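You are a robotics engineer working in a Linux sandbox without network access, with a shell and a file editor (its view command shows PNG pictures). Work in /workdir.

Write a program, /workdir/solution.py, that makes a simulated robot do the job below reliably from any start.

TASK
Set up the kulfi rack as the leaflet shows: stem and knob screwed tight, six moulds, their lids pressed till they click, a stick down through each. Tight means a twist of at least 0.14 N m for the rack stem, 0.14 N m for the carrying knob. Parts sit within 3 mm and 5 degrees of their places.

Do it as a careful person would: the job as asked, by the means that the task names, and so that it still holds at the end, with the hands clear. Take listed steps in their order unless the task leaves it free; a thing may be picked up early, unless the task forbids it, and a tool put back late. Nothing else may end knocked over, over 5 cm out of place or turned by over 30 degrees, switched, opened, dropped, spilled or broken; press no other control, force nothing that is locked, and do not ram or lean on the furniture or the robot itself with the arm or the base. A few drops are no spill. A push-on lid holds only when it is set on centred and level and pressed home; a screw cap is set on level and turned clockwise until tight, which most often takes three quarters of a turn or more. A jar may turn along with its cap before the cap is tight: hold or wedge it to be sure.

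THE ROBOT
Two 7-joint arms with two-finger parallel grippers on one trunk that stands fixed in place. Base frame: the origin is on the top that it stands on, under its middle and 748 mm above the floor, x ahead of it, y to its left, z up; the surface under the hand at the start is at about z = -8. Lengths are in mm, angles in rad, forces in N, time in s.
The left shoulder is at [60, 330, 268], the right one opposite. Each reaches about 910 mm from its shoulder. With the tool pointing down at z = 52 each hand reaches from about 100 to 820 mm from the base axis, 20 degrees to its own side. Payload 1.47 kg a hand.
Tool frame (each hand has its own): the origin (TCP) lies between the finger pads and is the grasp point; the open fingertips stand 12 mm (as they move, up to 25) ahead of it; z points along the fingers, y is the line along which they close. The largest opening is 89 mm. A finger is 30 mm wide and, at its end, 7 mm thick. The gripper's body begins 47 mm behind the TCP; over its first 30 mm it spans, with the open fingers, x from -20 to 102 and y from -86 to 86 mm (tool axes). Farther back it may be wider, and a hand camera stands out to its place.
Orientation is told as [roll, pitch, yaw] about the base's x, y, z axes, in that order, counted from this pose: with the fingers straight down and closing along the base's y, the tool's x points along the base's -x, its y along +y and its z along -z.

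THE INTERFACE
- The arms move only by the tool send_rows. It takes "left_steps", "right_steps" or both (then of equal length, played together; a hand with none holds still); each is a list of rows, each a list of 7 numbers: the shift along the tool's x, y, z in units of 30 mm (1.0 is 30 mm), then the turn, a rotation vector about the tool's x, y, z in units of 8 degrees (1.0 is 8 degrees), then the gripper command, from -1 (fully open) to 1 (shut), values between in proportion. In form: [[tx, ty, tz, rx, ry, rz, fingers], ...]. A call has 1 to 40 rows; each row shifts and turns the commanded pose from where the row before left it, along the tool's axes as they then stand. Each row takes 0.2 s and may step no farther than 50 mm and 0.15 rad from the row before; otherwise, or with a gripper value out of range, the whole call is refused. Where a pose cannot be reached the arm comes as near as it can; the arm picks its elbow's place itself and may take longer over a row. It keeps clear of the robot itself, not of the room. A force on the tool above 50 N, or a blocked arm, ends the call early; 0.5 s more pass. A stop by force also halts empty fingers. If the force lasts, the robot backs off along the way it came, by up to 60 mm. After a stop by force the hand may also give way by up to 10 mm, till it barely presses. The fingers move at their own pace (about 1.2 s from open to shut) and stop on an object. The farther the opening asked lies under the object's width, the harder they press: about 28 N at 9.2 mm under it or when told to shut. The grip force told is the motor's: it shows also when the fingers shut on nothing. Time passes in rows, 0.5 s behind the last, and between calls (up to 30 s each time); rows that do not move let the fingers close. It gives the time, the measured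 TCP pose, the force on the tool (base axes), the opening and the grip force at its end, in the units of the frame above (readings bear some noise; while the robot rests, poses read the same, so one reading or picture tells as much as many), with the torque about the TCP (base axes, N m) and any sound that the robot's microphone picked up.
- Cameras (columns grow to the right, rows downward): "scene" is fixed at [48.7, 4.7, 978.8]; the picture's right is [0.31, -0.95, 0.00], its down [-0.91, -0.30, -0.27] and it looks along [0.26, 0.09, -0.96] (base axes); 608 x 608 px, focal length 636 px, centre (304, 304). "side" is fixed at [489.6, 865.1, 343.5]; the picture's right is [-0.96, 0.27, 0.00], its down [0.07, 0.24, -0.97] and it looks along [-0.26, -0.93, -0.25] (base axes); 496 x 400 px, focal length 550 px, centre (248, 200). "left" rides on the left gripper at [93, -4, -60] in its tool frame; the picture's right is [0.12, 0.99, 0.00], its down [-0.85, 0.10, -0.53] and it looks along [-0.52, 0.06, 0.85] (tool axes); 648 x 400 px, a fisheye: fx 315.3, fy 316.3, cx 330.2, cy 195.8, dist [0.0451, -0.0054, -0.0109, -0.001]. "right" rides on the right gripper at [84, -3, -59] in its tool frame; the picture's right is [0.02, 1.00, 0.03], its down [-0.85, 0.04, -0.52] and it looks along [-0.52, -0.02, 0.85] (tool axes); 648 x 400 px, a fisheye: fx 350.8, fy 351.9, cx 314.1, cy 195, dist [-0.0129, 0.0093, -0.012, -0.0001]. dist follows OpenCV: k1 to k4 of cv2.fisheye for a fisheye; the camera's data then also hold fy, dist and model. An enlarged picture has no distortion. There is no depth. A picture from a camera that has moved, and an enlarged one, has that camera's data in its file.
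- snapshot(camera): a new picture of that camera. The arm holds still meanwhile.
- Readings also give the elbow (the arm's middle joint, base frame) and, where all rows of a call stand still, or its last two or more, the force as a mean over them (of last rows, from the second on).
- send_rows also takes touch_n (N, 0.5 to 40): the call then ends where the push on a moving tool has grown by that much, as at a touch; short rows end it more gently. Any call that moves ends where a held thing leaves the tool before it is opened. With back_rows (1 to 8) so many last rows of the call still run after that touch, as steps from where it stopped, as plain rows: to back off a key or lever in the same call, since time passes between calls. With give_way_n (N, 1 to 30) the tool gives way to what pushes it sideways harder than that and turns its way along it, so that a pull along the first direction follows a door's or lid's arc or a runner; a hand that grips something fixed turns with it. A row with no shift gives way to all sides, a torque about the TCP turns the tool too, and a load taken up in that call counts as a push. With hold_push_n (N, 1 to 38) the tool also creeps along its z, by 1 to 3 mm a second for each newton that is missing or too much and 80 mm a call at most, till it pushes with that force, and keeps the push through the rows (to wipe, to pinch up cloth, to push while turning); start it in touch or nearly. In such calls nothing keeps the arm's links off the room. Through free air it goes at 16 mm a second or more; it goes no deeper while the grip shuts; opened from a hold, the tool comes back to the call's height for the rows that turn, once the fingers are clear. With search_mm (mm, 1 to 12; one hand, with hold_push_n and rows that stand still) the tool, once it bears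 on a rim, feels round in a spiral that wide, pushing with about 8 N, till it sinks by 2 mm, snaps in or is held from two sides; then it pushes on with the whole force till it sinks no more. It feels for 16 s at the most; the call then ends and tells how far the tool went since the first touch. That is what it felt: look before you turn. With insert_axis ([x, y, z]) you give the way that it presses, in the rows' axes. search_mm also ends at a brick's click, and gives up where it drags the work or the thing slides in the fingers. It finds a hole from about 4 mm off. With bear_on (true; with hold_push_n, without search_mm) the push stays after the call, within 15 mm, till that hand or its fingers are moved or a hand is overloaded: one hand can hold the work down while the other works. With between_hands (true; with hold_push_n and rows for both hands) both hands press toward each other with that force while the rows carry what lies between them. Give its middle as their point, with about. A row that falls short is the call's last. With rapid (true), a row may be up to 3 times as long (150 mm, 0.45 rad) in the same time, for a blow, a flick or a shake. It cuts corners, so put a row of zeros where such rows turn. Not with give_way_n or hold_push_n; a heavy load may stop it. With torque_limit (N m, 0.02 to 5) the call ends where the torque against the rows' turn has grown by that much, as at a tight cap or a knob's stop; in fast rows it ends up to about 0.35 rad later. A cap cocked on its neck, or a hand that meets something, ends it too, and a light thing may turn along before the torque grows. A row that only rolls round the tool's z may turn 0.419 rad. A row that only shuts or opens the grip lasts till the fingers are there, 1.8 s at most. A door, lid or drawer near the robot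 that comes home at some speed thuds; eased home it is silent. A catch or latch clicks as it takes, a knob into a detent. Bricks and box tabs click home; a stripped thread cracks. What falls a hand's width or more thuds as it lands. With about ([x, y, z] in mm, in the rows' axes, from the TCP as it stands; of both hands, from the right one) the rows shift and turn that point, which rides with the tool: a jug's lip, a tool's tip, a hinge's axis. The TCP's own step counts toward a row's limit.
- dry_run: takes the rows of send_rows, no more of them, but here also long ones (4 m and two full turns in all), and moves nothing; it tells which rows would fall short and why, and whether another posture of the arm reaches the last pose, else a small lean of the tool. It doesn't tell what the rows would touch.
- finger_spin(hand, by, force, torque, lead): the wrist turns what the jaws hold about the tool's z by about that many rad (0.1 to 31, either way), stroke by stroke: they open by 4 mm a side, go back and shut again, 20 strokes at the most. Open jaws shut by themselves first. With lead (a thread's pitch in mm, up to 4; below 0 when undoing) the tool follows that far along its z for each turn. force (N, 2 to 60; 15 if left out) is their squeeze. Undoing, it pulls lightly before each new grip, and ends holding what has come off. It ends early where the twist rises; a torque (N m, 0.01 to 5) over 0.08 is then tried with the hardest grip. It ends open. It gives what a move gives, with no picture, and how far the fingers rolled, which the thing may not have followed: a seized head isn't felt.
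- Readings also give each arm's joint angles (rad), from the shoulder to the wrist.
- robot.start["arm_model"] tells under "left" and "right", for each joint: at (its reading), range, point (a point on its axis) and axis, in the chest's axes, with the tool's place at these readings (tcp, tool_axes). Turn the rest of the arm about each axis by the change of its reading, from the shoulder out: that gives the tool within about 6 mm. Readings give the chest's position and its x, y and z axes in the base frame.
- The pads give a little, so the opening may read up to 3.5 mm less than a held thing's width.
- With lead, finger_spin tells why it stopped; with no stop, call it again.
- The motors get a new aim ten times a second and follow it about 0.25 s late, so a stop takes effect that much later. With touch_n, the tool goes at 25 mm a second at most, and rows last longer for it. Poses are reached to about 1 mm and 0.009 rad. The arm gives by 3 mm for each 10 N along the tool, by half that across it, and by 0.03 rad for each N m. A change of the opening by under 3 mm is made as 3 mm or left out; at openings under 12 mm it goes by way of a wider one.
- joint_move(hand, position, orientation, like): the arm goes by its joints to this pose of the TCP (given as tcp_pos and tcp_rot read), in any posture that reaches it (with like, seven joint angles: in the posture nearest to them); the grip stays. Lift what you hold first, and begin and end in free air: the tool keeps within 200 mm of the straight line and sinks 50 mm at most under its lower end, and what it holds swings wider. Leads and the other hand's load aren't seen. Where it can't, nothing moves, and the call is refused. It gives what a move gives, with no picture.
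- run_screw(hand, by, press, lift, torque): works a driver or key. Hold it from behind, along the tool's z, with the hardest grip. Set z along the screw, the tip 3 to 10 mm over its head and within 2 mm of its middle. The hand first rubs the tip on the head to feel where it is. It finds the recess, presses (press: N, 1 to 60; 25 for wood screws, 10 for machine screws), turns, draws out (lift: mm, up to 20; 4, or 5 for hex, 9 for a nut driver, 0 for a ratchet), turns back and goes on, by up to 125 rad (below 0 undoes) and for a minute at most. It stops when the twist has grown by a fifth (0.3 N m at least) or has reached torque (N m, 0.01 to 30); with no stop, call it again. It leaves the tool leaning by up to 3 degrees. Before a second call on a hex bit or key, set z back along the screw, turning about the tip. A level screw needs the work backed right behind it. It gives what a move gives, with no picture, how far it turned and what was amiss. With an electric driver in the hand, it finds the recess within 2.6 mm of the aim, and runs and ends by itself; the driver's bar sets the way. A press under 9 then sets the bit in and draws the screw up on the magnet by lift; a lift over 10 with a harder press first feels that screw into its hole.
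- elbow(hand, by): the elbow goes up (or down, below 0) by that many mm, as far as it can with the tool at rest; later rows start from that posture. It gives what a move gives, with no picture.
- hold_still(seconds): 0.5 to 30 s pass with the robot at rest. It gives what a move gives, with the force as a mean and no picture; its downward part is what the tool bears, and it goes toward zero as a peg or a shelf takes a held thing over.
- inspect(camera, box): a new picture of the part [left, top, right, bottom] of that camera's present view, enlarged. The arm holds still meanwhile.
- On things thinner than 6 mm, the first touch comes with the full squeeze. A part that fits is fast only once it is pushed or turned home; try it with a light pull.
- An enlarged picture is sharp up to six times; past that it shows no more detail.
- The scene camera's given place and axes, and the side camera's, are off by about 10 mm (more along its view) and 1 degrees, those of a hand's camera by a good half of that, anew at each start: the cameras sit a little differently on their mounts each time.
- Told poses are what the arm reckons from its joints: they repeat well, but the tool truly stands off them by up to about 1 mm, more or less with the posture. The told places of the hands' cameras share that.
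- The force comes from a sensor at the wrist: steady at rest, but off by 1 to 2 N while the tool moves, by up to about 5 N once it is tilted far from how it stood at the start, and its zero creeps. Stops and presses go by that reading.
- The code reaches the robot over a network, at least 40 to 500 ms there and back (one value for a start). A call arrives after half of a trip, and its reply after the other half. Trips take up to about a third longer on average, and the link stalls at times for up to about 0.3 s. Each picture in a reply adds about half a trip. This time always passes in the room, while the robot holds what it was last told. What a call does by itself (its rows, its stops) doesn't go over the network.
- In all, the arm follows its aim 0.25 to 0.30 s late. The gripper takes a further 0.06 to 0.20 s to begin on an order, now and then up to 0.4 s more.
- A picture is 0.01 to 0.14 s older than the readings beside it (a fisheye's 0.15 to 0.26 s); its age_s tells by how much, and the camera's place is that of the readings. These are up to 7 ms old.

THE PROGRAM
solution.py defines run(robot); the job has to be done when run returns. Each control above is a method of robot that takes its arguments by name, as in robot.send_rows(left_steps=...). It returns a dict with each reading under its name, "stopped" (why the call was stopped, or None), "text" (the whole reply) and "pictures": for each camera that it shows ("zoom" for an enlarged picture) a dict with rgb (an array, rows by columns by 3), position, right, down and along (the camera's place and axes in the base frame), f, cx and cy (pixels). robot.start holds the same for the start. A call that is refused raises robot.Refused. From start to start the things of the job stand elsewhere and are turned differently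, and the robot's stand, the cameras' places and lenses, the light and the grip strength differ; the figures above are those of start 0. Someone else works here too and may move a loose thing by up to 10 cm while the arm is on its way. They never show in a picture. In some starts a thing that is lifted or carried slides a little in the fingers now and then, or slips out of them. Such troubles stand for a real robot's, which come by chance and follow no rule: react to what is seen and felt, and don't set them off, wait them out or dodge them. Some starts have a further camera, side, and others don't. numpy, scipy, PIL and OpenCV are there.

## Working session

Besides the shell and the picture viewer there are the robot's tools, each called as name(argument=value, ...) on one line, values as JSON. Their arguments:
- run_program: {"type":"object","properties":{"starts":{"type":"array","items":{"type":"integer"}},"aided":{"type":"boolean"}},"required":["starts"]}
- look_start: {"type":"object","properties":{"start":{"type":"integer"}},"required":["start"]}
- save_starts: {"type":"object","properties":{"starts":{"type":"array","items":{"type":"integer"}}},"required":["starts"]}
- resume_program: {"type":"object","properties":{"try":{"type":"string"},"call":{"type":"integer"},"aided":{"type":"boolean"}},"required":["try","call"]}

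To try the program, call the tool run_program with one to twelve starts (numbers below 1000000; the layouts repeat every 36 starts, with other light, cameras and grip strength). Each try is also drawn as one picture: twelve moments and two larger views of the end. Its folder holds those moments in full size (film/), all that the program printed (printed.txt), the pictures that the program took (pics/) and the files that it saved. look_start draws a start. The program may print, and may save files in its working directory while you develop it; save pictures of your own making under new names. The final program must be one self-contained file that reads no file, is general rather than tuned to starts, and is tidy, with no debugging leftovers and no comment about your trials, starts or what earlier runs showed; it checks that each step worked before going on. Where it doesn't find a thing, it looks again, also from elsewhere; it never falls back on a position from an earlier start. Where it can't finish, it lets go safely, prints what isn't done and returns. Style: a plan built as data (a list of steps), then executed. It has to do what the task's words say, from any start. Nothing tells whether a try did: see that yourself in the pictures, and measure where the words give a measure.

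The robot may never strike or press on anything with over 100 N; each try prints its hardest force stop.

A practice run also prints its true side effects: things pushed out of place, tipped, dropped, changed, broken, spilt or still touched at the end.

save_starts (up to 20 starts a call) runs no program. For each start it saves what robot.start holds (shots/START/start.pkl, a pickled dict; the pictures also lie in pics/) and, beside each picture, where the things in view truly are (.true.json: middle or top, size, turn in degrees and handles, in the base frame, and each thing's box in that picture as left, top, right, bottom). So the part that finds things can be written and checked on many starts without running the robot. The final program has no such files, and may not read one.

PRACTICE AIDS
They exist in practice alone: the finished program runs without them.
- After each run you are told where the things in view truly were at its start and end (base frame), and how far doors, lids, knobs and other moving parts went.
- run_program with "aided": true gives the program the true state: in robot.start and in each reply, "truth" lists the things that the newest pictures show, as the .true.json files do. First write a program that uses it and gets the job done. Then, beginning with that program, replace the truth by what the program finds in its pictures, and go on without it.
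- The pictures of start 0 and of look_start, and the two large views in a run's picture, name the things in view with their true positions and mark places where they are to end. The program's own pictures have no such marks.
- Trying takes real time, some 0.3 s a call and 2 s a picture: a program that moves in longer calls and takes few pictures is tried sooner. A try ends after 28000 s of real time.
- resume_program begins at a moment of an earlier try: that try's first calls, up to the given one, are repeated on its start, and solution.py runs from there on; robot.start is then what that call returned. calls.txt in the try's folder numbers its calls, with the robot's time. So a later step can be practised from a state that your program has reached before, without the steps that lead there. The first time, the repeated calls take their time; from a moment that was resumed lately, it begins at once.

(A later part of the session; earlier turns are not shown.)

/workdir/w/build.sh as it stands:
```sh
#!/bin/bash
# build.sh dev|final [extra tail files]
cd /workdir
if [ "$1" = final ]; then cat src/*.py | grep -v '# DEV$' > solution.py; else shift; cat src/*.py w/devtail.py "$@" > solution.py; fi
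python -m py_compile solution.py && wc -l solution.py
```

```bash
cd /workdir && cat src/f_world.py
```

```text
# ---------------------------------------------------------------- the room

SHOULDERS = (shift((60, 330, 0)), shift((60, -330, 0)))
ROBOT_BODY = [post(np.eye(4), 57, -20, 55), post(np.eye(4), 45, 55, 85), post(np.eye(4), 22, 85, 1400),
              box(np.eye(4), (-95, -28, 78), (72, 28, 115)),
              *(box(foot, (-81, -81, -20), (81, 81, 0)) for foot in SHOULDERS),
              *(post(foot, radius, 0, top) for foot in SHOULDERS for radius, top in ((66, 11), (52, 150)))]


class World:
    """What is known of the table. The mat's pose is the middle of its top, with x away from the robot."""

    def __init__(self, mat, mat_half):
        self.mat, self.mat_half = mat, mat_half
        self.leaflet_span = -310, 310
        self.rack = None
        self.loose = []
        self.surveyed = False

    @property
    def scale(self):
        return self.rack.scale

    @property
    def leaflet(self):
        """The frame of the leaflet, which leans back behind the mat; z runs up the sheet."""
        return self.mat @ shift((195, 0, -MAT_THICKNESS)) @ turn(EY * np.radians(29.5))

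    def inside_mat(self, points):
        """How far points lie within the mat's edge; below zero off the mat."""
        return (self.mat_half - np.abs(carry(inverse(self.mat), points)[..., :2])).min(-1)

    def ground(self, points):
        return self.mat[2, 3] - MAT_THICKNESS * (self.inside_mat(points) < 0)

    def floor(self):
        return [box(self.mat, (*-self.mat_half, -50), (*self.mat_half, 0)),
                box(self.mat, (-2000, -2000, -500), (2000, 2000, -MAT_THICKNESS))]

    def fixtures(self):
        """The robot's body, the two walls, the things on the next table, and the leaflet."""
        right, left = self.leaflet_span
        return ROBOT_BODY + [box(self.mat, (-2000, -1200, -500), (2000, -610, 2000)),
                             box(self.mat, (400, -2000, -500), (1000, 2000, 2000)),
                             box(self.mat, (-2000, 640, -500), (2000, 2000, 200)),
                             box(self.leaflet, (-10, right, -80), (200, left, 350))]

    def things(self, *without):
        return [solid for thing in filter(None, [self.rack, *self.loose]) if thing not in without
                for solid in thing.solids()]

    def obstacles(self):
        """The kit as solids; till it has been surveyed, all the space in which it may stand."""
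        if self.surveyed:
            return self.things()
        return [box(self.mat, (x, -2000, -50), (2000, 2000, top)) for x, top in ((-2000, 95), (50, 150))]

    def parts(self, kind):
        return [part for part in self.loose if part.kind == kind]

    def free_spots(self, part, reserved=()):
        """A few roomy places on the mat to which a part may be moved."""
        grid = carry(self.mat, [(x, y, 0) for x in range(-200, 201, 20) for y in range(-400, 401, 20)])
        grid = grid[self.inside_mat(grid) > 25 + part.shape.height / 2]
        solids = *self.fixtures(), *self.things(part), *reserved
        room = np.min([solid.distance(grid + 12 * EZ) for solid in solids], 0)
        spots = []
        for k in np.argsort(0.05 * np.abs(grid[:, 1]) - np.minimum(room, 110)):
            if room[k] > max(45, 20 + part.shape.height / 2) and all(norm(grid[k] - spot) > 80 for spot in spots):
                spots.append(grid[k])
        return spots[:4]

    def footing(self, offsets=np.zeros(3)):
        """How far all of the rack's seats stand within the mat's edge, if it is shifted by some offsets."""
        seats = np.array([self.rack.member("mould", seat).pose[:3, 3] for seat in range(len(SEATS))])
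        return self.inside_mat(offsets[..., None, :] + seats).min(-1)

    def room_for_rack(self):
        """A near place where the rack stands firmly on the mat, and the loose parts that are in its way."""
        centre, radius = self.rack.pose[:3, 3], PLATE_RADIUS * self.scale
        offsets = np.array([(x, y, 0) for x in range(-201, 202, 6) for y in range(-201, 202, 6)], float)
        movable = [part for part in self.loose if part.kind in ("mould", "lid")]
        fixed = self.fixtures() + self.things(self.rack, *movable)
        room = np.min([solid.distance(centre + offsets + 20 * EZ) for solid in fixed], 0)
        met = np.zeros((len(movable), len(offsets)), bool)
        for row, part in zip(met, movable):
            points = (part.hull() - centre) * (1, 1, 0)
            nearest = np.clip(points @ offsets.T / norm(offsets) ** 2, 0, 1)[..., None] * offsets
            row[:] = norm(points[:, None] - nearest).min(0) < min(radius + 8, norm(points).min() - 0.5)
        k = np.argmin(norm(offsets) + 70 * met.sum(0) + 3 * np.maximum(radius + 60 - room, 0)
                      + 1e4 * (self.footing(offsets) < 3))
        return np.append((centre + offsets[k])[:2], self.mat[2, 3]), list(itertools.compress(movable, met[:, k]))

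    def has_room(self, part):
        """Whether a part can be where it seems to be, without standing in something else."""
        core = 0.6 * part.hull() + 0.4 * part.middle if isinstance(part.shape, Shape) else part.middle
        return all(solid.distance(core).min() > 0 for solid in self.fixtures() + self.things())

    def add(self, part):
        """Note a part; a block is taken to be full till a look shows otherwise."""
        self.loose.append(part)
        if isinstance(part.shape, Block):
            holes = [self.scale * np.array([0, y, HOLE_FLOOR]) for y in part.shape.holes]
            self.loose += [Part(part.shape.content, part.pose @ shift(hole), self.scale) for hole in holes]


# ---------------------------------------------------------------- getting about

STYLES = np.array([(0, 0), (0.7, 0), (-0.7, 0), (1.4, 0), (-1.4, 0)])
SPINS = np.array([turn(EZ * angle) for angle in np.linspace(0, 2 * np.pi, 36, endpoint=False)])
LIFTS = np.arange(0, 281, 35)
# Postures to wait in; they turn the shoulder's bulge to the back, out of the other hand's way.
PARKING = np.array(list(itertools.product([1.8], (-0.5, -0.25, 0.25), np.linspace(-2.8, -1, 19), (1.6, 1.9, 2.2),
                                          [0], [1.4], (-2.4, -0.8, 0.8, 2.4))))
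TRAVEL_GAP = 20.0
JOINT_WEIGHTS = np.array([20, 20, 14, 14, 12, 12, 5])


@dataclass
class Station:
    """A tool pose that a hand can reach in a straight line from a hover, and its posture at the hover."""
    hand: Hand
    pose: np.ndarray
    rise: np.ndarray
    joints: np.ndarray
    merit: float
    part: Part = None       # what is taken or left there
    opening: float = None   # how far the fingers have room to open

    @property
    def hover(self):
        return shift(self.rise) @ self.pose

    def withdraw(self):
        """Back the hand straight out, as far as the hover."""
        way, here = unit(self.rise), self.hand.pose
        self.hand.move(shift(way * (way @ (self.hover - here)[:3, 3])) @ here, stride=20)


def best(stations):
    return max(filter(None, stations), key=lambda station: station.merit, default=None)


class Pilot:
    """Chooses postures and ways that keep clear of everything. One hand works while the other is parked."""

    def __init__(self, hands, world):
        self.hands, self.world = hands, world
        self.working = None
        self.shunned = []
        self.dice = np.random.default_rng(0)

    def other(self, hand):
        return self.hands[hand is self.hands[0]]

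    def loaded_balls(self, hand):
        """The hand's balls as it is now, with what it holds."""
        if hand.held is None:
            return hand.balls(hand.width)
        hull = hand.held.hull()
        return np.vstack([hand.balls(hand.width), np.c_[hull, np.ones(len(hull))]])

    def arm_gaps(self, hand, q, balls):
        """For each posture, the least gap beyond a margin: of the arm to the room, and of the robot to itself."""
        world, arm, other = self.world, hand.arm, self.other(hand)
        own, radii, links = arm.balls(q), arm.ball_radii, arm.ball_links
        room = gap_to_solids(own[:, 4:], radii[4:], world.floor() + world.fixtures() + world.obstacles())
        moving, sizes = np.hstack([own, placed(arm.tool(q), balls)]), np.r_[radii, balls[:, 3]]
        outer = np.r_[links >= 6, np.ones(len(balls), bool)]
        itself = gap_to_balls(moving[:, outer], sizes[outer], own[:, links <= 2], radii[links <= 2])
        far = other.balls(FULL_OPENING)
        far_centres = np.vstack([other.arm.balls(other.parked), placed(other.arm.tool(other.parked), far)])
        across = gap_to_balls(moving, sizes, far_centres, np.r_[radii, far[:, 3]])
        return np.minimum.reduce([room - 8, itself - 18, across - 24])

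    def gaps(self, hand, q):
        world, balls = self.world, self.loaded_balls(hand)
        solids = world.floor() + world.fixtures() + world.obstacles()
        return np.minimum(self.arm_gaps(hand, q, balls),
                          gap_to_solids(placed(hand.arm.tool(q), balls), balls[:, 3], solids))

    def station(self, hand, poses, rise, balls, things, bonus=0.0, least_gap=1.0):
        """The best of some tool poses for a hand, each to be reached from a hover that lies off it by rise."""
        world, arm = self.world, hand.arm
        way = np.linspace(0, 1, int(norm(rise) / 15) + 2)[:, None, None, None] * rise
        centres = placed(poses, balls)
        gaps = gap_to_solids(centres + way, balls[:, 3], world.fixtures() + things, least_gap + 8).min(0)
        fits = (gaps > least_gap) & (gap_to_solids(centres, balls[:, 3], world.floor()) > 0)
        choices = np.flatnonzero(fits & (norm(poses[:, :3, 3] - arm.shoulder) < 900))
        if not len(choices):
            return None
        low, arrived = arm.postures(poses[choices], STYLES)
        good = arrived & (arm.leeway(low) > 0.08)
        low, choices = low[good], np.repeat(choices, len(STYLES))[good]
        if not len(choices):
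            return None
        high, arrived = arm.solve(shift(rise) @ poses[choices], low, 6)
        bulky = balls[balls[:, 3] > 10]
        room = np.minimum(self.arm_gaps(hand, low, bulky), self.arm_gaps(hand, high, bulky))
        leeway = np.minimum(arm.leeway(low), arm.leeway(high))
        merit = ((gaps + bonus)[choices] + 0.15 * room + 8 * np.minimum(leeway, 0.4)
                 - norm((high - hand.joints) * (2, 1, 1, 1, 1, 1, 0.6)) - 3 * (hand is not self.working)
                 - 0.7 * np.abs(high[:, 2]) - 6 * np.maximum(np.abs(high[:, 0]) - 1.7, 0))
        for posture in self.shunned:
            merit -= 10 * np.exp(-(norm(high - posture) / 0.6) ** 2)
        good = arrived & (room > 5) & (leeway > 0.08) & (np.abs(high - low).max(1) < 0.9)
        if not good.any():
            return None
        k = np.where(good, merit, -np.inf).argmax()
        return Station(hand, poses[choices[k]], rise, high[k], merit[k])

    def passable(self, hand, begin, end):
        """Whether the way by the joints is clear; near its ends it may be as close as they are."""
        q = np.linspace(begin, end, int(norm((end - begin) * JOINT_WEIGHTS)) + 6)
        places = hand.arm.tool(q)[:, :3, 3]
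        if (norm(places - np.linspace(places[0], places[-1], len(q))).max() > 170
                or places[:, 2].min() < min(places[0, 2], places[-1, 2]) - 35):
            return False
        gaps = self.gaps(hand, q)
        near_ends = [gaps[k] - 1.5 + 0.1 * norm(places - places[k]) for k in (0, -1)]
        return bool(np.all(gaps > np.minimum(TRAVEL_GAP, np.minimum(*near_ends))))

    def ladder(self, hand, q):
        """The postures straight above one, as far up as the way is free."""
        rungs = [q]
        for lift in LIFTS[1:]:
            found, arrived = hand.arm.solve((shift(EZ * lift) @ hand.arm.tool(q))[None], rungs[-1:], 4)
            if not arrived[0] or hand.arm.leeway(found[0]) < min(0.06, hand.arm.leeway(q) - 0.01):
                break
            rungs.append(found[0])
        gaps = self.gaps(hand, np.array(rungs))
        return rungs[:np.cumprod(gaps > min(gaps[0] - 1, 2)).sum()]

    def route(self, hand, goal):
        """A way to a posture: how far straight up, the postures to go through by the joints, and how far down."""
        trees = [[(lift, [q]) for lift, q in zip(LIFTS, self.ladder(hand, end))] for end in (hand.joints, goal)]
        pairs = sorted(itertools.product(*trees), key=lambda pair: sum(lift + 100 * bool(lift) for lift, _ in pair))
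        for (up, out), (down, back) in pairs:
            if self.passable(hand, out[0], back[0]):
                return up, out + back, down
        for spread in np.linspace(0.2, 0.8, 600):
            begin, end = (tree[self.dice.integers(len(tree))][1][-1] for tree in trees)
            q = begin + self.dice.random() * (end - begin) + spread * self.dice.normal(size=7)
            if hand.arm.leeway(q) < 0.1 or self.gaps(hand, q[None])[0] < TRAVEL_GAP:
                continue
            grown = []
            for tree in trees:
                lift, path = min(tree, key=lambda branch: norm((branch[1][-1] - q) * JOINT_WEIGHTS))
                if self.passable(hand, path[-1], q):
                    tree.append((lift, path + [q]))
                    grown.append(tree[-1])
            if len(grown) == 2:
                (up, out), (down, back) = grown
                return up, out + back[-2::-1], down
        raise NoWay("no clear way was found")

    def travel(self, hand, pose, joints):
        up, route, down = self.route(hand, joints)
        if up:
            hand.move(shift(EZ * up) @ hand.pose)
        for stop in route[1:-1]:
            hand.swing(hand.arm.tool(stop), stop)
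        hand.swing(shift(EZ * down) @ pose, route[-1])
        if down:
            hand.move(pose)

    def park(self):
        hand = self.working
        if hand is not None:
            self.travel(hand, hand.arm.tool(hand.parked), hand.parked)
        self.working = None

    def go(self, choose):
        """Take a hand to the hover of the station that choose gives, after parking the other hand."""
        self.shunned = []
        for _ in range(5):
            station = choose()
            if station is None:
                return None
            if station.hand is not self.working:
                self.park()
            self.working = station.hand
            try:
                self.travel(station.hand, station.hover, station.joints)
                return station
            except NoWay:
                self.shunned.append(station.joints)
        return None

    def choose_parking(self, hand):
        """Move a hand off to its own end of the mat, where it will wait from now on."""
        aside = -hand.arm.side * carry(inverse(self.world.mat), hand.arm.tool(PARKING)[:, :3, 3])[:, 1]
        merit = (np.minimum(aside, 520) + 20 * np.minimum(self.gaps(hand, PARKING), 30)
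                 - 8 * norm(PARKING - hand.joints) - 150 * PARKING[:, 1])
        self.travel(hand, hand.arm.tool(PARKING[merit.argmax()]), PARKING[merit.argmax()])
        hand.parked = hand.joints

    def lookout(self, hand, target, distance, slants, bearing=None):
        """A station from which a hand's camera faces a target, if it can at the first slant and from that bearing."""
        camera = frame(np.array([EY, EX, -EZ]).T * (-1, -1, 1), EZ * distance)
        poses = np.concatenate([shift(target) @ SPINS @ turn(EY * slant) @ camera for slant in slants])
        wish = np.zeros(len(SPINS)) if bearing is None else 12 * SPINS[:, :3, 0] @ heading(bearing)
        bonus = np.concatenate([wish - 4 * k for k in range(len(slants))])
        return self.station(hand, poses @ inverse(hand.camera), 0 * EZ, self.loaded_balls(hand),
                            self.world.obstacles(), bonus, 12)
```

```bash
cd /workdir && w/build.sh dev && cat src/g_find.py src/h_scout.py
```

```text
2158 solution.py


# ---------------------------------------------------------------- finding things in pictures

SCAN_SPAN = 130


def find_mat(view):
    """The green mat's pose and half sizes."""
    flat = view.from_above(np.array([350.0, 0, 0]), 700)
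    red, green, blue = np.moveaxis(flat.smooth, 2, 0)
    mask = ((green > 1.2 * red) & (green > 1.1 * blue) & (green > 25)).astype(np.uint8)
    pixels = np.argwhere(cv2.morphologyEx(mask, cv2.MORPH_OPEN, np.ones((11, 11)))[::2, ::2])[:, ::-1] * 2
    if len(pixels) < 10000:
        raise Trouble("the mat wasn't found")
    middle, size, angle = cv2.minAreaRect(flat.at_height(pixels, 0)[:, :2].astype(np.float32))
    angle = (angle + 90 * (size[0] > size[1]) + 90) % 180 - 90
    return shift((*middle, 0)) @ turn(EZ * np.radians(angle)), np.sort(size) / 2


def slide_all(view, edges, outline, poses, reach):
    """The slide scores of a model in each of some poses."""
    traces = (trace(view, inverse(view.pose) @ pose, *outline(carry(inverse(pose), view.eye))) for pose in poses)
    return np.array([slide_scores(edges, pixels, normals, reach) for pixels, normals in traces])


def candidates(view, outline, rests, centre, span, tile, least):
    """Where a model may rest within span of a centre: (score, pose) pairs, the best first.

    rests are the model's sized poses over the base frame's origin, all of about one height.
    """
    height = np.median(carry(rests[0], outline(carry(inverse(rests[0]), EZ * 500))[0])[:, 2])
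    flat = view.from_above(np.array([*centre[:2], height]), span + 100)
    edges = edge_field(flat.smooth, 1.0)
    count = int(np.ceil(2 * span / tile))
    reach = int(span / count) + 1
    found = []
    for offset in itertools.product(np.linspace(-span, span, 2 * count + 1)[1::2], repeat=2):
        if not view.shows(view.project([*(centre[:2] + offset), height]), -reach):
            continue
        poses = shift((*(centre[:2] + offset), 0)) @ np.array(rests)
        scores = slide_all(flat, edges, outline, poses, reach)
        top = scores.max(0)
        for row, column in np.argwhere((top > least) & (top == cv2.dilate(top, np.ones((21, 21))))):
            found.append((top[row, column],
                          shift((column - reach, reach - row, 0)) @ poses[scores[:, row, column].argmax()]))
    return sorted(found, key=lambda pair: -pair[0])


def unsized(pose):
    """A sized pose split into a plain one and its scale."""
    scale = float(norm(pose[:3, 0]))
    return sized(pose, 1 / scale), scale


def hidden(points, eye, solids):
    """Which points have a solid between them and the eye."""
    probes = points + np.linspace(0.01, 0.8, 32)[:, None, None] * (eye - points)
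    middles = probes.mean(1)
    spans = norm(probes - middles[:, None]).max(1)
    covered = np.zeros(len(points), bool)
    for solid in solids:
        covered |= (solid.distance(probes[solid.distance(middles) < spans]) < 0).any(0)
    return covered


def in_sight(view, thing, solids=()):
    """The outline of a part or of the rack, without the stretches that the fingers or some solids hide."""
    pose = sized(thing.pose, thing.scale)

    def seen(eye):
        points, tangents = thing.outline(eye)
        free = ~hidden(carry(pose, points), view.eye, [*view.fingers, *solids])
        return points[free], tangents[free]

    return seen


def edge_points(thing, eye):
    pose = sized(thing.pose, thing.scale)
    return carry(pose, thing.outline(carry(inverse(pose), eye))[0])


def is_plain(view, part, solids, least=0.6):
    """Whether a picture would show enough of a part, and has the part's colour there."""
    points = edge_points(part, view.eye)
    pixels = view.project(points)
    free = view.shows(pixels) & ~hidden(points, view.eye, [*view.fingers, *solids])
    if free.mean() < least:
        return False
    inner = 0.65 * pixels[free] + 0.35 * pixels[free].mean(0)
    red, green, blue = np.log(view.sample(inner[None])[0] + 2).T
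    hue, (low, high) = np.median([red - green, blue - green], axis=1), part.shape.colour
    return bool(np.all((hue > low) & (hue < high)))


def match(view, thing, pivot, spread, slide, solids=()):
    """The motion about a frame that lays a part or the rack on a picture's edges, and its support."""
    pose = sized(thing.pose, thing.scale)
    sight = view, in_sight(view, thing, solids), lambda x: inverse(view.pose) @ about(pivot, x) @ pose
    x, shares = fit_edges([sight], spread, slide)
    return about(pivot, x), shares[0]


def sightings(view, world, kind, centre):
    """Standing parts of a kind that a picture seems to show round a place, the likeliest first."""
    shape, solids, found = SHAPES[kind], world.fixtures() + world.things(), []
    ground = sized(frame(world.mat[:3, :3], EZ * (world.mat[2, 3] - 2)), world.scale)
    tile = 2 * SCAN_SPAN if isinstance(shape, Block) else 45
    for _, pose in candidates(view, shape.outline, ground @ shape.stands(), centre, SCAN_SPAN, tile, 0.2):
        part = Part(kind, *unsized(pose))
        ray = part.top - view.eye
        part = part.moved(shift(ray / ray[2] * (world.ground(part.middle) - ground[2, 3])))
        if len(found) < 20 and world.has_room(part) and is_plain(view, part, solids):
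            motion, share = match(view, part, shift(part.middle), (6, 6, 3, 0.02, 0.02, 0.2), 0, solids)
            found.append((share, part.moved(motion)))
    return [part for score, part in sorted(found, key=lambda pair: -pair[0]) if score > 0.28]


def pooled(views, world, kind, rests, place, reach):
    """Of some ways to lie within reach of a place, the one that several pictures together show best.

    Shadows and highlights shift from picture to picture, but a part's outline stays. Gives a score and the part.
    """
    shape, place = SHAPES[kind], np.append(place[:2], world.ground(place))
    poses, middle = sized(shift(place), world.scale) @ rests, place + EZ * shape.radius
    solids = world.fixtures() + world.things()
    views = (view for view in sorted(views, key=lambda view: norm(view.eye - middle))
             if view.shows(view.project(middle), 40) and not hidden(middle[None], view.eye, view.fingers + solids)[0])
    views, scores = list(itertools.islice(views, 5)), 0
    for view in views:
        flat = view.from_above(middle, reach + 100)
        edges = edge_field(flat.smooth, 0.7, 1.5)
        edges -= cv2.GaussianBlur(edges, (0, 0), 4)
        scores += slide_all(flat, edges, shape.outline, poses, reach) / max(len(views), 4)
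    if not views:
        return 0.0, None
    k, row, column = np.unravel_index(scores.argmax(), scores.shape)
    part = Part(kind, *unsized(shift((column - reach, reach - row, 0)) @ poses[k]))
    return scores.max() * (sum(is_plain(view, part, solids) for view in views) > 1), part


def fallen(views, world, kind, places):
    """Scored guesses at fallen parts of a kind round some places, the likeliest first."""
    lattice = carry(world.mat, [(x, y, 0) for x in range(-420, 400, 60) for y in range(-600, 601, 60)])
    tiles = lattice[norm(lattice[:, None] - places).min(1) < 1.4 * SCAN_SPAN]
    found = []
    for score, part in (pooled(views, world, kind, SHAPES[kind].falls(), tile, 32) for tile in tiles):
        if score > 0.07:
            yaw = np.arctan2(part.pose[1, 2], part.pose[0, 2])
            rests = [turn(EZ * (yaw + 0.02 * k)) @ part.shape.rest(part.tilt) for k in range(-6, 7)]
            found.append(pooled(views, world, kind, rests, part.middle, 12))
    return sorted(found, key=lambda pair: -pair[0])


def best_match(view, part, pivot, spread, slide, turns, solids):
    """The support and the part of the best match, when the part is also tried with some turns about the pivot."""
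    fits = []
    for rotation in (np.zeros(3), *turns):
        guess = part.moved(about(pivot, np.r_[0, 0, 0, rotation]))
        motion, share = match(view, guess, pivot, spread, slide, solids)
        fits.append((share - 0.2 * norm(rotation), guess.moved(motion)))
        if share > 0.75:
            break
    return max(fits, key=lambda fit: fit[0])


def measure(view, part, solids):
    """The support for a resting part in an enlarged picture, and the part as it shows there."""
    if isinstance(part.shape, Block):
        pivot, spread, slide, turns = part.top, (5, 5, 2, 0.002, 0.002, 0.05), 3, []
    elif part.lying:
        pivot, spread, slide = part.top, (5, 5, 2, 0.03, 0.03, 0.1), 3
        turns = np.outer((0.08, -0.08, 0.16, -0.16, 0.26, -0.26), EZ)
    elif part.kind == "stick":
        pivot, spread, slide = part.on_axis(10), (1, 1, 0.3, 0.03, 0.03, 0.01), 0
        turns = [lean * heading(angle) for lean in (0.025, 0.05) for angle in np.arange(8) * np.pi / 4 + 16 * lean]
    else:
        pivot, spread, slide = part.top, (5, 5, 5, 0.03, 0.03, 0.01), 5
        turns = (0.25 if part.shape.height < 50 else 0.03) * heading(np.arange(6) * np.pi / 3)
    return best_match(view, part, shift(pivot), spread, slide, turns, solids)


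def measure_held(view, part, tool):
    """The same for a part between the fingers, where it can only slide and turn in the plane of the pads."""
    pivot = frame(tool[:3, :3], part.on_axis(part.hold.height))
    step, slide = (0.02, 0) if part.kind == "stick" else (0.1, 8)
    turns = step * np.outer((1, -1, 2, -2, 3, -3, 4, -4, 5, -5), EY)
    return best_match(view, part, pivot, (2, 0.7, 3, 0.01, 3 * step, 0.01), slide, turns, ())


def measure_rack(view, rack, solids):
    """The same for the rack, which may have slid a little and turned since it was last seen."""
    per_mm = view.focal[0] / norm(view.eye - rack.top)
    edges = edge_field(view.smooth, max(1.0, 0.5 * per_mm))

    def score(guess):
        local = inverse(view.pose) @ sized(guess.pose, guess.scale)
        pixels, normals = trace(view, local, *guess.outline(inverse(local)[:3, 3]))
        seen = view.shows(pixels)
        return slide_scores(edges, pixels[seen], normals[seen], int(8 * per_mm)).max() if seen.any() else 0.0

    rack = max((rack.moved(about(rack.pose, (0, 0, 0, 0, 0, yaw))) for yaw in np.arange(-20, 21) * 0.025), key=score)
    motion, share = match(view, rack, shift(rack.top), (5, 5, 1, 0.01, 0.01, 0.03), 8, solids)
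    return share, rack.moved(motion)


def find_rack(view, centre, span, known=None):
    """The rack as one picture shows it, or None; it is looked for as it was last known, or else empty."""
    if known is None:
        known = Rack(np.eye(4), 1.0)
        rests = [sized(turn(EZ * np.radians(angle)), scale)
                 for angle in range(0, 60, 3) for scale in np.linspace(0.92, 1.08, 5)]
    else:
        level = shift(EZ * known.pose[2, 3]) @ turn(EZ * rotvec(known.pose)[2])
        rests = [sized(level @ turn(EZ * np.radians(angle)), known.scale) for angle in range(-30, 30, 3)]
    found = candidates(view, known.outline, rests, centre, span, 2 * span, 0.2)
    return Rack(*unsized(found[0][1]), known.fitted) if found else None


def fit_mount(rack, views):
    """Fit the rack together with the error in a camera's mount; gives the least support, the rack and that error.

    Each view may also be off a little by itself, as the arm's readings are.
    """
    correction = np.eye(4)
    spread = [10, 10, 10, 0.05, 0.05, 0.05, 0.03] + [4, 4, 4, 0.01, 0.01, 0.01] + [0.4] * 3 * len(views)

    def local(x, k):
        camera = views[k].told @ correction @ nudge(x[7:]) @ shift(x[13 + 3 * k:][:3])
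        return inverse(camera) @ sized(rack.pose @ nudge(x), rack.scale * (1 + x[6]))

    for slide in (14, 4, 2):
        x, shares = fit_edges([(view, in_sight(view, rack), partial(local, k=k)) for k, view in enumerate(views)],
                              spread, slide)
        rack, correction = Rack(rack.pose @ nudge(x), rack.scale * (1 + x[6])), correction @ nudge(x[7:])
    print(np.round(shares, 2), rack.pose[:3, 3], rotvec(rack.pose) * 57.3, round(rack.scale, 4), correction[:3, 3], rotvec(correction) * 57.3)  # DEV
    return min(shares), rack, correction


def fit_mat(world, views):
    """The mat's pose and half sizes as its edges show in pictures from the hands."""
    slab, solids = Block(tuple(world.mat_half), MAT_THICKNESS, "", ()), world.fixtures() + world.things()
    under = world.mat @ shift(-EZ * MAT_THICKNESS)

    def outline(eye, view):
        points, tangents = (column[::3] for column in slab.outline(eye))
        free = ~hidden(carry(under, points), view.eye, view.fingers + solids)
        return points[free], tangents[free]

    def local(x, view):
        return inverse(view.pose) @ under @ nudge((*x[:2], 0, 0, 0, x[2])) @ np.diag([*(1 + x[3:]), 1, 1])

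    x, _ = fit_edges([(view, partial(outline, view=view), partial(local, view=view)) for view in views],
                     (20, 20, 0.03, 0.05, 0.05), reaches=(25, 16, 10, 6, 3, 2))
    return world.mat @ nudge((*x[:2], 0, 0, 0, x[2])), world.mat_half * (1 + x[3:])


def fit_leaflet(world, views):
    """How far the leaflet reaches to both sides, by the pink lids that are drawn all along its lower row."""
    across = np.arange(-320, 321, 2.0)
    points = carry(world.leaflet, across[:, None] * EY + np.arange(50, 110, 4.0)[:, None, None] * EZ)
    votes = np.zeros(points.shape[:2])
    for view in views:
        pixels = view.project(points)
        red, green, _ = np.moveaxis(view.sample(pixels) + 2, 2, 0)
        votes += view.shows(pixels) * np.where(red > 1.55 * green, 1, -0.6)
    pink = across[(votes > 0).sum(0) > 1]
    return (pink.min() - 25, pink.max() + 35) if len(pink) and 330 < np.ptp(pink) < 450 else world.leaflet_span


# ---------------------------------------------------------------- looking round

# Distance, slant and bearing of the looks at the rack that calibrate a hand's camera.
CALIBRATION_LOOKS = ((330, 0.15, -1.4), (200, 0.65, 0.0), (320, 0.6, 1.4), (210, 0.4, 2.8))
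# Places to look at, in the mat's frame: a grid over the mat and the table before it, then the table round them.
NEAR_PLACES = ((100, -90), (100, -270), (-70, -270), (-230, -270), (-230, -90), (-70, -90),
               (100, 90), (-70, 90), (100, 270), (-70, 270), (-230, 270), (-230, 90))
FAR_PLACES = ((-380, 130), (-380, -130), (-190, -480), (50, -480), (270, -370), (270, 370), (50, 480), (-190, 480))
STEEP, SLANTED = (0.1, 0.4, 0.7), (0.5, 0.35, 0.7)
# The support that a fit needs where a part is expected, and where it is newly found.
LIKELY, RACK_SEEN, FALLEN_SEEN = 0.35, 0.32, 0.135
SURE = {"stick block": 0.6, "stem block": 0.6, "lid": 0.47, "knob": 0.55, "mould": 0.55, "stem": 0.55, "stick": 0.55}


class Scout:
    """Keeps the world up to date by looking."""

    def __init__(self, link, pilot):
        self.link, self.pilot, self.world, self.hands = link, pilot, pilot.world, pilot.hands
        self.lost_near = None   # where a part that is missing now was last known to be

    def face(self, hands, target, distance, slants, bearing=None):
        """Bring the camera of one of the hands to face a target; gives that hand, or None if none can."""
        station = self.pilot.go(lambda: best(self.pilot.lookout(hand, target, distance, slants, bearing)
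                                             for hand in hands))
        if station is None:
            return None
        station.hand.settle()
        return station.hand

    def places(self, grid):
        return [carry(self.world.mat, (x, y, 20)) for x, y in grid]

    def spot_rack(self, hand):
        """The rack as a hand first sees it: where the scene camera shows it, or else anywhere on the table."""
        world = self.world
        scene = View(self.link.snapshot("scene"))
        rough = find_rack(scene, carry(world.mat, (-90, 0, 0)), 250, world.rack)
        guesses = [carry(rack.pose, EZ * 35) for rack in (world.rack, rough) if rack]
        for target in guesses + self.places(NEAR_PLACES):
            if self.face([hand], target, 330, (0.15, 0.4), hand.arm.side * CALIBRATION_LOOKS[0][2]):
                rack = find_rack(hand.look(), target, SCAN_SPAN, world.rack)
                if rack and rough and world.rack is None:
                    mat, world.mat_half = find_mat(scene)
                    world.mat = shift(np.clip(rack.pose[:3, 3] - rough.pose[:3, 3], -50, 50)) @ mat
                if rack:
                    return rack
        raise Trouble("the rack wasn't found")

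    def calibrate(self, hand):
        """Measure the rack and the mount of a hand's camera on pictures from several sides."""
        world, rack, views = self.world, self.spot_rack(hand), []
        target = carry(rack.pose, EZ * 35)
        for distance, slant, bearing in CALIBRATION_LOOKS:
            if self.face([hand], target, distance, (slant, 0.55, 0.3), hand.arm.side * bearing):
                views.append(hand.look(target[None], 110))
        if len(views) < 3:
            raise Trouble("the rack can't be seen from enough sides")
        for lean in (0 * EZ, *(0.06 * heading(np.arange(6) * np.pi / 3 - np.pi / 2))):
            guess = Rack(about(shift(target), np.r_[0, 0, 0, lean]) @ rack.pose, rack.scale)
            share, fitted, correction = fit_mount(guess, views)
            if share > 0.6:
                fitted.scale = (fitted.scale + (world.rack or fitted).scale) / 2
                world.rack, hand.correction = fitted, correction
                return self.level_mat()
        raise Trouble("the pictures of the rack don't agree")

    def level_mat(self):
        """Take the mat's height from the rack, which rests on it, on the table, or on both."""
        world = self.world
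        rim = carry(sized(world.rack.pose, world.scale), circle(PLATE_RADIUS, 0)[0])
        if np.ptp(rim[:, 2]) > 4:
            world.mat[2, 3] = rim[:, 2].min() + MAT_THICKNESS
        else:
            world.mat[2, 3] = rim[:, 2].mean() + MAT_THICKNESS * (world.inside_mat(rim.mean(0)) < -45)

    def track_rack(self, hand, guesses=()):
        """Measure the rack again from where a hand is; tells whether it is about where it was, or is guessed."""
        world, guesses = self.world, guesses or [self.world.rack]
        solids = world.fixtures() + world.things(world.rack) + (hand.load.solids() if hand.held else [])
        view = hand.look(edge_points(guesses[0], hand.eye), 15)
        share, seen = max((measure_rack(view, guess, solids) for guess in guesses), key=lambda fit: fit[0])
        dev_note("rack", seen=seen.pose, fitted=list(seen.fitted), share=share)  # DEV
        print("   rack", seen.pose[:3, 3], rotvec(seen.pose) * 57.3, "share %.2f" % share)  # DEV
        if share > RACK_SEEN:
            world.rack.pose = seen.pose
        return share > RACK_SEEN

    def regain_rack(self, hand):
        """Find the rack again: by a better look at where it was, or else anywhere and turned any way."""
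        for guesses in (lambda: [self.world.rack], lambda: self.spot_rack(hand).turnings()):
            guesses = guesses()
            if self.face([hand], guesses[0].top, 300, (0.3, 0.1, 0.6)) and self.track_rack(hand, guesses):
                return
        raise Trouble("the rack wasn't found again")

    def examine(self, hand, part, least, *without):
        """Measure a part on an enlarged picture; tells whether it is there. Some things may be known not to hide it."""
        view, solids = hand.look(edge_points(part, hand.eye), 10), self.world.things(part, *without)
        share, seen = measure(view, part, solids + self.world.fixtures())
        there = share > least and is_plain(view, seen, solids, 0.1)
        dev_note("examine", part=(part.kind, part.pose), seen=seen.pose, share=share)  # DEV
        print("   examine", part.kind, seen.middle, "tilt %.1f" % np.degrees(seen.tilt), "moved", seen.top - part.top, "share %.2f" % share, there)  # DEV
        if there:
            part.pose = seen.pose
        return there

    def missing(self):
        """The kinds of which there should be more than are known."""
        known = [part.kind for part in self.world.loose] + [kind for kind, _ in self.world.rack.fitted]
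        known += [hand.held.kind for hand in self.hands if hand.held]
        return [kind for kind, count in COUNTS.items() if known.count(kind) < count]

    def scan(self, hand, centre):
        """Look for missing parts that stand round a place, and note those that are found; gives the picture."""
        world, view = self.world, hand.look()
        for kind in self.missing():
            tried = []
            for part in sightings(view, world, kind, centre) if SHAPES[kind].stands() else ():
                if (kind not in self.missing() or not world.has_room(part)
                        or len(tried) >= 3 or any(norm(part.top - top) < 10 for top in tried)):
                    continue
                if self.examine(hand, part, SURE[kind]) and world.has_room(part):
                    world.add(part)
                else:
                    tried.append(part.top)
        return view

    def gather_fallen(self, views, places):
        """Note the missing parts that several pictures show lying round some places."""
        for kind in self.missing():
            for score, part in fallen(views, self.world, kind, places) if SHAPES[kind].falls() else ():
                if score > 0.1: print("   fallen", kind, part.middle, part.pose[:3, 2], "score %.2f" % score, self.world.has_room(part))  # DEV
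                if score > FALLEN_SEEN and kind in self.missing() and self.world.has_room(part):
                    self.world.add(part)

    def rounds(self):
        """Rounds of looks, each of (place, slants, bearing), from the likeliest on."""
        grid = self.places(NEAR_PLACES)
        if self.lost_near is not None:
            near = np.append(self.lost_near[:2], self.world.mat[2, 3] + 20)
            grid.sort(key=lambda place: norm(place - near))
            yield [(near, STEEP, None)] + [(near, SLANTED, k * np.pi / 2) for k in range(4)]
        yield [(place, STEEP, None) for place in grid]
        yield [(place, STEEP, None) for place in self.places(FAR_PLACES)]
        yield [(place, SLANTED, None) for place in grid]

    def survey(self):
        """Look round the table till everything is found."""
        world, views = self.world, []
        for looks in self.rounds():
            for place, slants, bearing in looks:
                hand = self.missing() and self.face(self.hands, place, 330, slants, bearing)
                if self.missing(): print("survey", place, bearing, hand and hand.name, self.missing())  # DEV
                if hand:
                    views.append(self.scan(hand, place))
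            if not world.surveyed and len(views) <= len(NEAR_PLACES):
                world.mat, world.mat_half = fit_mat(world, views)
                world.leaflet_span = fit_leaflet(world, views)
            self.gather_fallen(views, [place for place, _, _ in looks])
            if not self.missing():
                break
        world.surveyed, self.lost_near = True, None

    def lose(self, hand, part):
        """Forget a part that isn't where it was, and its block if that has gone too, and look for them."""
        world = self.world
        world.loose.remove(part)
        self.lost_near = part.middle
        for block in world.parts(f"{part.kind} block"):
            if self.face([hand], block.top, 330, STEEP) and not self.examine(hand, block, SURE[block.kind]):
                world.loose = [other for other in world.loose if other.kind not in (part.kind, block.kind)]
        self.survey()
```

```bash
cd /workdir && cat src/i_handle.py src/z_run.py
```

```text
# ---------------------------------------------------------------- handling parts

# Groups of leans that a hand may have from the axis of what it holds, from the most natural on.
LEANS = ((0.0, 0.13, 0.26), (0.4, -0.25, -0.5), (-0.7, -0.85, -1.0), (-1.15, -1.3, -1.45))
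ANY_LEANS = LEANS + ((1.2, 1.5, 1.8), (-1.8, -2.1, -2.4, 2.1), (np.pi, -2.8))
SPARES = (14, 7)    # how much wider than a part the fingers open
PICK_RISE = 100 * EZ
TOUCH = 4.0


def steepest(poses):
    """Of some tool poses, the one that points down the most."""
    return poses[poses[:, 2, 2].argmin()]


class Handler:
    """Takes parts up and puts them down."""

    def __init__(self, scout):
        self.scout, self.pilot, self.world, self.hands = scout, scout.pilot, scout.world, scout.hands

    def holder(self):
        return next((hand for hand in self.hands if hand.held), None)

    def approach(self, hand, part, poses, rise, bonus=0.0, things=None):
        """The best station for taking or leaving a part at one of some tool poses, or None."""
        things = self.world.things(part) if things is None else things
        for spare in SPARES:
            balls = hand.balls(part.width, part.width + spare)
            station = self.pilot.station(hand, poses, rise, balls, things, bonus + 0.5 * spare)
            if station:
                return replace(station, part=part, opening=part.width + spare)
        return None

    def reach(self, choose, what):
        station = self.pilot.go(choose)
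        if station is None:
            raise NoWay(f"{what} can't be reached")
        return station

    def grasp(self, hand, part, lean, bonus=0.0, things=None):
        """A station for taking a part with some lean, with the fingertips kept just off the ground."""
        poses, palm = part.pose @ SPINS @ part.grip(lean), hand.palm()
        if gap_to_solids(placed(poses[:1], palm), palm[:, 3], part.solids())[0] < 3:
            return None
        if part.lying:
            poses = steepest(poses)[None]
        lowest = poses[:, 2, 3] + poses[:, 2, 2] * fingertip(part.width) - np.abs(poses[:, 2, 0]) * FINGER_WIDTH / 2
        poses[:, 2, 3] += np.maximum(0, self.world.ground(part.on_axis(part.hold.height)) + 1.5 - lowest)
        return self.approach(hand, part, poses, PICK_RISE, bonus, things)

    def choose_pick(self, parts, delivery, groups=LEANS):
        """A station at the first of some parts that can be taken with a grip for which delivery has a station too."""
        for leans in groups:
            onward = [(hand, lean, delivery(hand, parts[0].grip(lean))) for hand in self.hands for lean in leans]
            for part in parts:
                station = best(self.grasp(hand, part, lean, then.merit) for hand, lean, then in onward if then)
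                if station:
                    return station
        return None

    def descend(self, station, goal):
        """Bring the open fingers down round a part; round one that lies they go till they graze the ground."""
        hand, part = station.hand, station.part
        hand.move(shift(unit(station.rise) * (part.hold.depth + 28 + part.lying * part.shape.radius)) @ goal)
        hand.feel(shift(-2.5 * EZ * part.lying) @ goal, TOUCH + 1)
        if hand.short_of(goal) > 3 + part.lying:
            station.withdraw()
            raise Trouble(f"the fingers met something on their way to the {part.kind}")

    def pick(self, station):
        """From its hover, take a loose part up."""
        hand, part = station.hand, station.part
        grip = inverse(part.pose) @ station.pose
        hand.grip(station.opening)
        hand.move(shift(0.6 * station.rise) @ station.pose)
        hand.settle()
        try:
            if not self.scout.examine(hand, part, LIKELY):
                raise Trouble(f"the {part.kind} isn't where it was")
            self.descend(station, part.pose @ grip)
            hand.grip(0)
            if not hand.spans(part):
                raise Trouble(f"the fingers missed the {part.kind}")
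        except Trouble:
            self.release(station)
            self.scout.lose(hand, part)
            raise
        self.world.loose.remove(part)
        hand.held = part.moved(inverse(hand.pose))
        station.withdraw()
        self.check_grip(hand)

    def berths(self, part, tilt, reserved):
        """Poses on free spots of the mat in which a part may be left at a tilt, to be taken by its top later."""
        world, rest = self.world, part.shape.rest(tilt, part.scale)
        laid = [Part(part.kind, shift(spot + 3 * EZ) @ spin @ rest, part.scale)
                for spot in world.free_spots(part, reserved) for spin in SPINS[::2]]
        return [there.pose for there in laid
                if not tilt or any(self.grasp(hand, there, -0.7, things=world.things(part)) for hand in self.hands)]

    def landings(self, part, reserved=()):
        """For each way to leave a part, the best first, what gives the station for it from a hand and its grip."""
        def landing(berths, hand, grip):
            turned = inverse(berths[0]) @ steepest(berths[0] @ SPINS @ grip)
            return self.approach(hand, part, berths @ turned, PICK_RISE)

        ways = (self.berths(part, tilt, reserved) for tilt in part.shape.tilts if tilt < np.pi)
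        return (partial(landing, berths) for berths in ways if berths)

    def put_down(self, station):
        """From its hover, set the held part down, and see how it comes to rest."""
        hand = station.hand
        hand.move(shift(20 * EZ) @ station.pose)
        hand.feel(shift(-12 * EZ) @ station.pose, TOUCH)
        self.check_grip(hand)
        self.scout.lost_near = hand.load.middle
        self.release(station)
        self.scout.survey()

    def unload(self, reserved=()):
        """Put down what a hand holds, if anything."""
        hand = self.holder()
        if hand:
            stations = (self.pilot.go(partial(landing, hand, inverse(hand.held.pose)))
                        for landing in self.landings(hand.held, reserved))
            station = next(filter(None, stations), None)
            if station is None:
                raise NoWay("no free place can be reached")
            self.put_down(station)

    def set_aside(self, parts, reserved=()):
        """Move one of some parts to a roomy place, and leave it upright if one grip can turn it so far."""
        for part in parts:
            for landing in self.landings(part, reserved):
                for part.taken_at in range(len(part.shape.holds)):
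                    station = self.pilot.go(partial(self.choose_pick, [part], landing, ANY_LEANS))
                    if station:
                        print("  aside", station.hand.name, station.pose[:3, 3], "lean %.2f" % angle_between(station.pose[:3, 2], -part.pose[:3, 2]), "open %.0f" % station.opening)  # DEV
                        self.pick(station)
                        return self.unload(reserved)
            part.taken_at = 0
        raise NoWay(f"no {parts[0].kind} can be reached")

    @staticmethod
    def check_grip(hand):
        if not hand.spans(hand.held):
            raise Trouble(f"the {hand.held.kind} has slipped out")

    @staticmethod
    def release(station):
        station.hand.grip(station.opening)
        station.hand.held = None
        station.withdraw()

    def recover(self):
        """After a trouble, note whether a part has left the fingers, and over what place."""
        hand = self.holder()
        if hand:
            hand.settle()
            if not hand.spans(hand.held):
                self.scout.lost_near, hand.held = hand.load.middle, None


# ---------------------------------------------------------------- the job

TRIES = 6


class Job:
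    """The actions that the plan is made of."""

    def __init__(self, robot):
        link = Link(robot)
        self.hands = [Hand(link, name) for name in HANDS]
        self.world = World(*find_mat(View(robot.start["pictures"]["scene"])))
        self.pilot = Pilot(self.hands, self.world)
        self.scout = Scout(link, self.pilot)
        self.handler = Handler(self.scout)
        self.fitter = Fitter(self.handler)

    def plan(self):
        """The steps in their order, as (name, action, arguments...)."""
        pilot, scout, fitter, seats = self.pilot, self.scout, self.fitter, range(len(SEATS))
        return [
            *((f"clear the {hand.name} hand from the view", pilot.choose_parking, hand) for hand in self.hands),
            *((f"measure the rack with the {hand.name} hand", scout.calibrate, hand) for hand in self.hands),
            ("find the parts", scout.survey),
            ("set the stem on", fitter.set_on, "stem"),
            ("screw the stem tight", fitter.screw_tight, "stem"),
            ("set the knob on", fitter.set_on, "knob"),
            ("screw the knob tight", fitter.screw_tight, "knob"),
            ("stand the rack firmly on the mat", fitter.steady),
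            *((f"put mould {seat + 1} in", fitter.set_on, "mould", seat) for seat in seats),
            *(step for seat in seats for step in ((f"set lid {seat + 1} on", fitter.set_on, "lid", seat),
                                                  (f"click lid {seat + 1} home", fitter.press_home, seat))),
            *((f"put stick {seat + 1} in", fitter.set_on, "stick", seat) for seat in seats),
            ("take the hands clear", pilot.park),
        ]

    def attempt(self, name, action, *arguments):
        """Do a step, and again after a trouble; tells whether it was done."""
        for _ in range(TRIES):
            try:
                self.handler.recover()
                action(*arguments)
                dev_state(self, name)  # DEV
                return True
            except Trouble as trouble:
                print(f"{name}: {trouble}")
        return False

    def give_up(self):
        """Put down what is held and take the hands clear."""
        self.attempt("put the held part down", self.handler.unload)
        self.attempt("take the hands clear", self.pilot.park)


def run(robot):
    job = Job(robot)
    plan = job.plan()
    plan = dev_plan(job, plan)  # DEV
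    for index, step in enumerate(plan):
        if not job.attempt(*step):
            job.give_up()
            print("Not done:", "; ".join(name for name, *_ in plan[index:]))
            return
    print("The kulfi rack is set up.")
```

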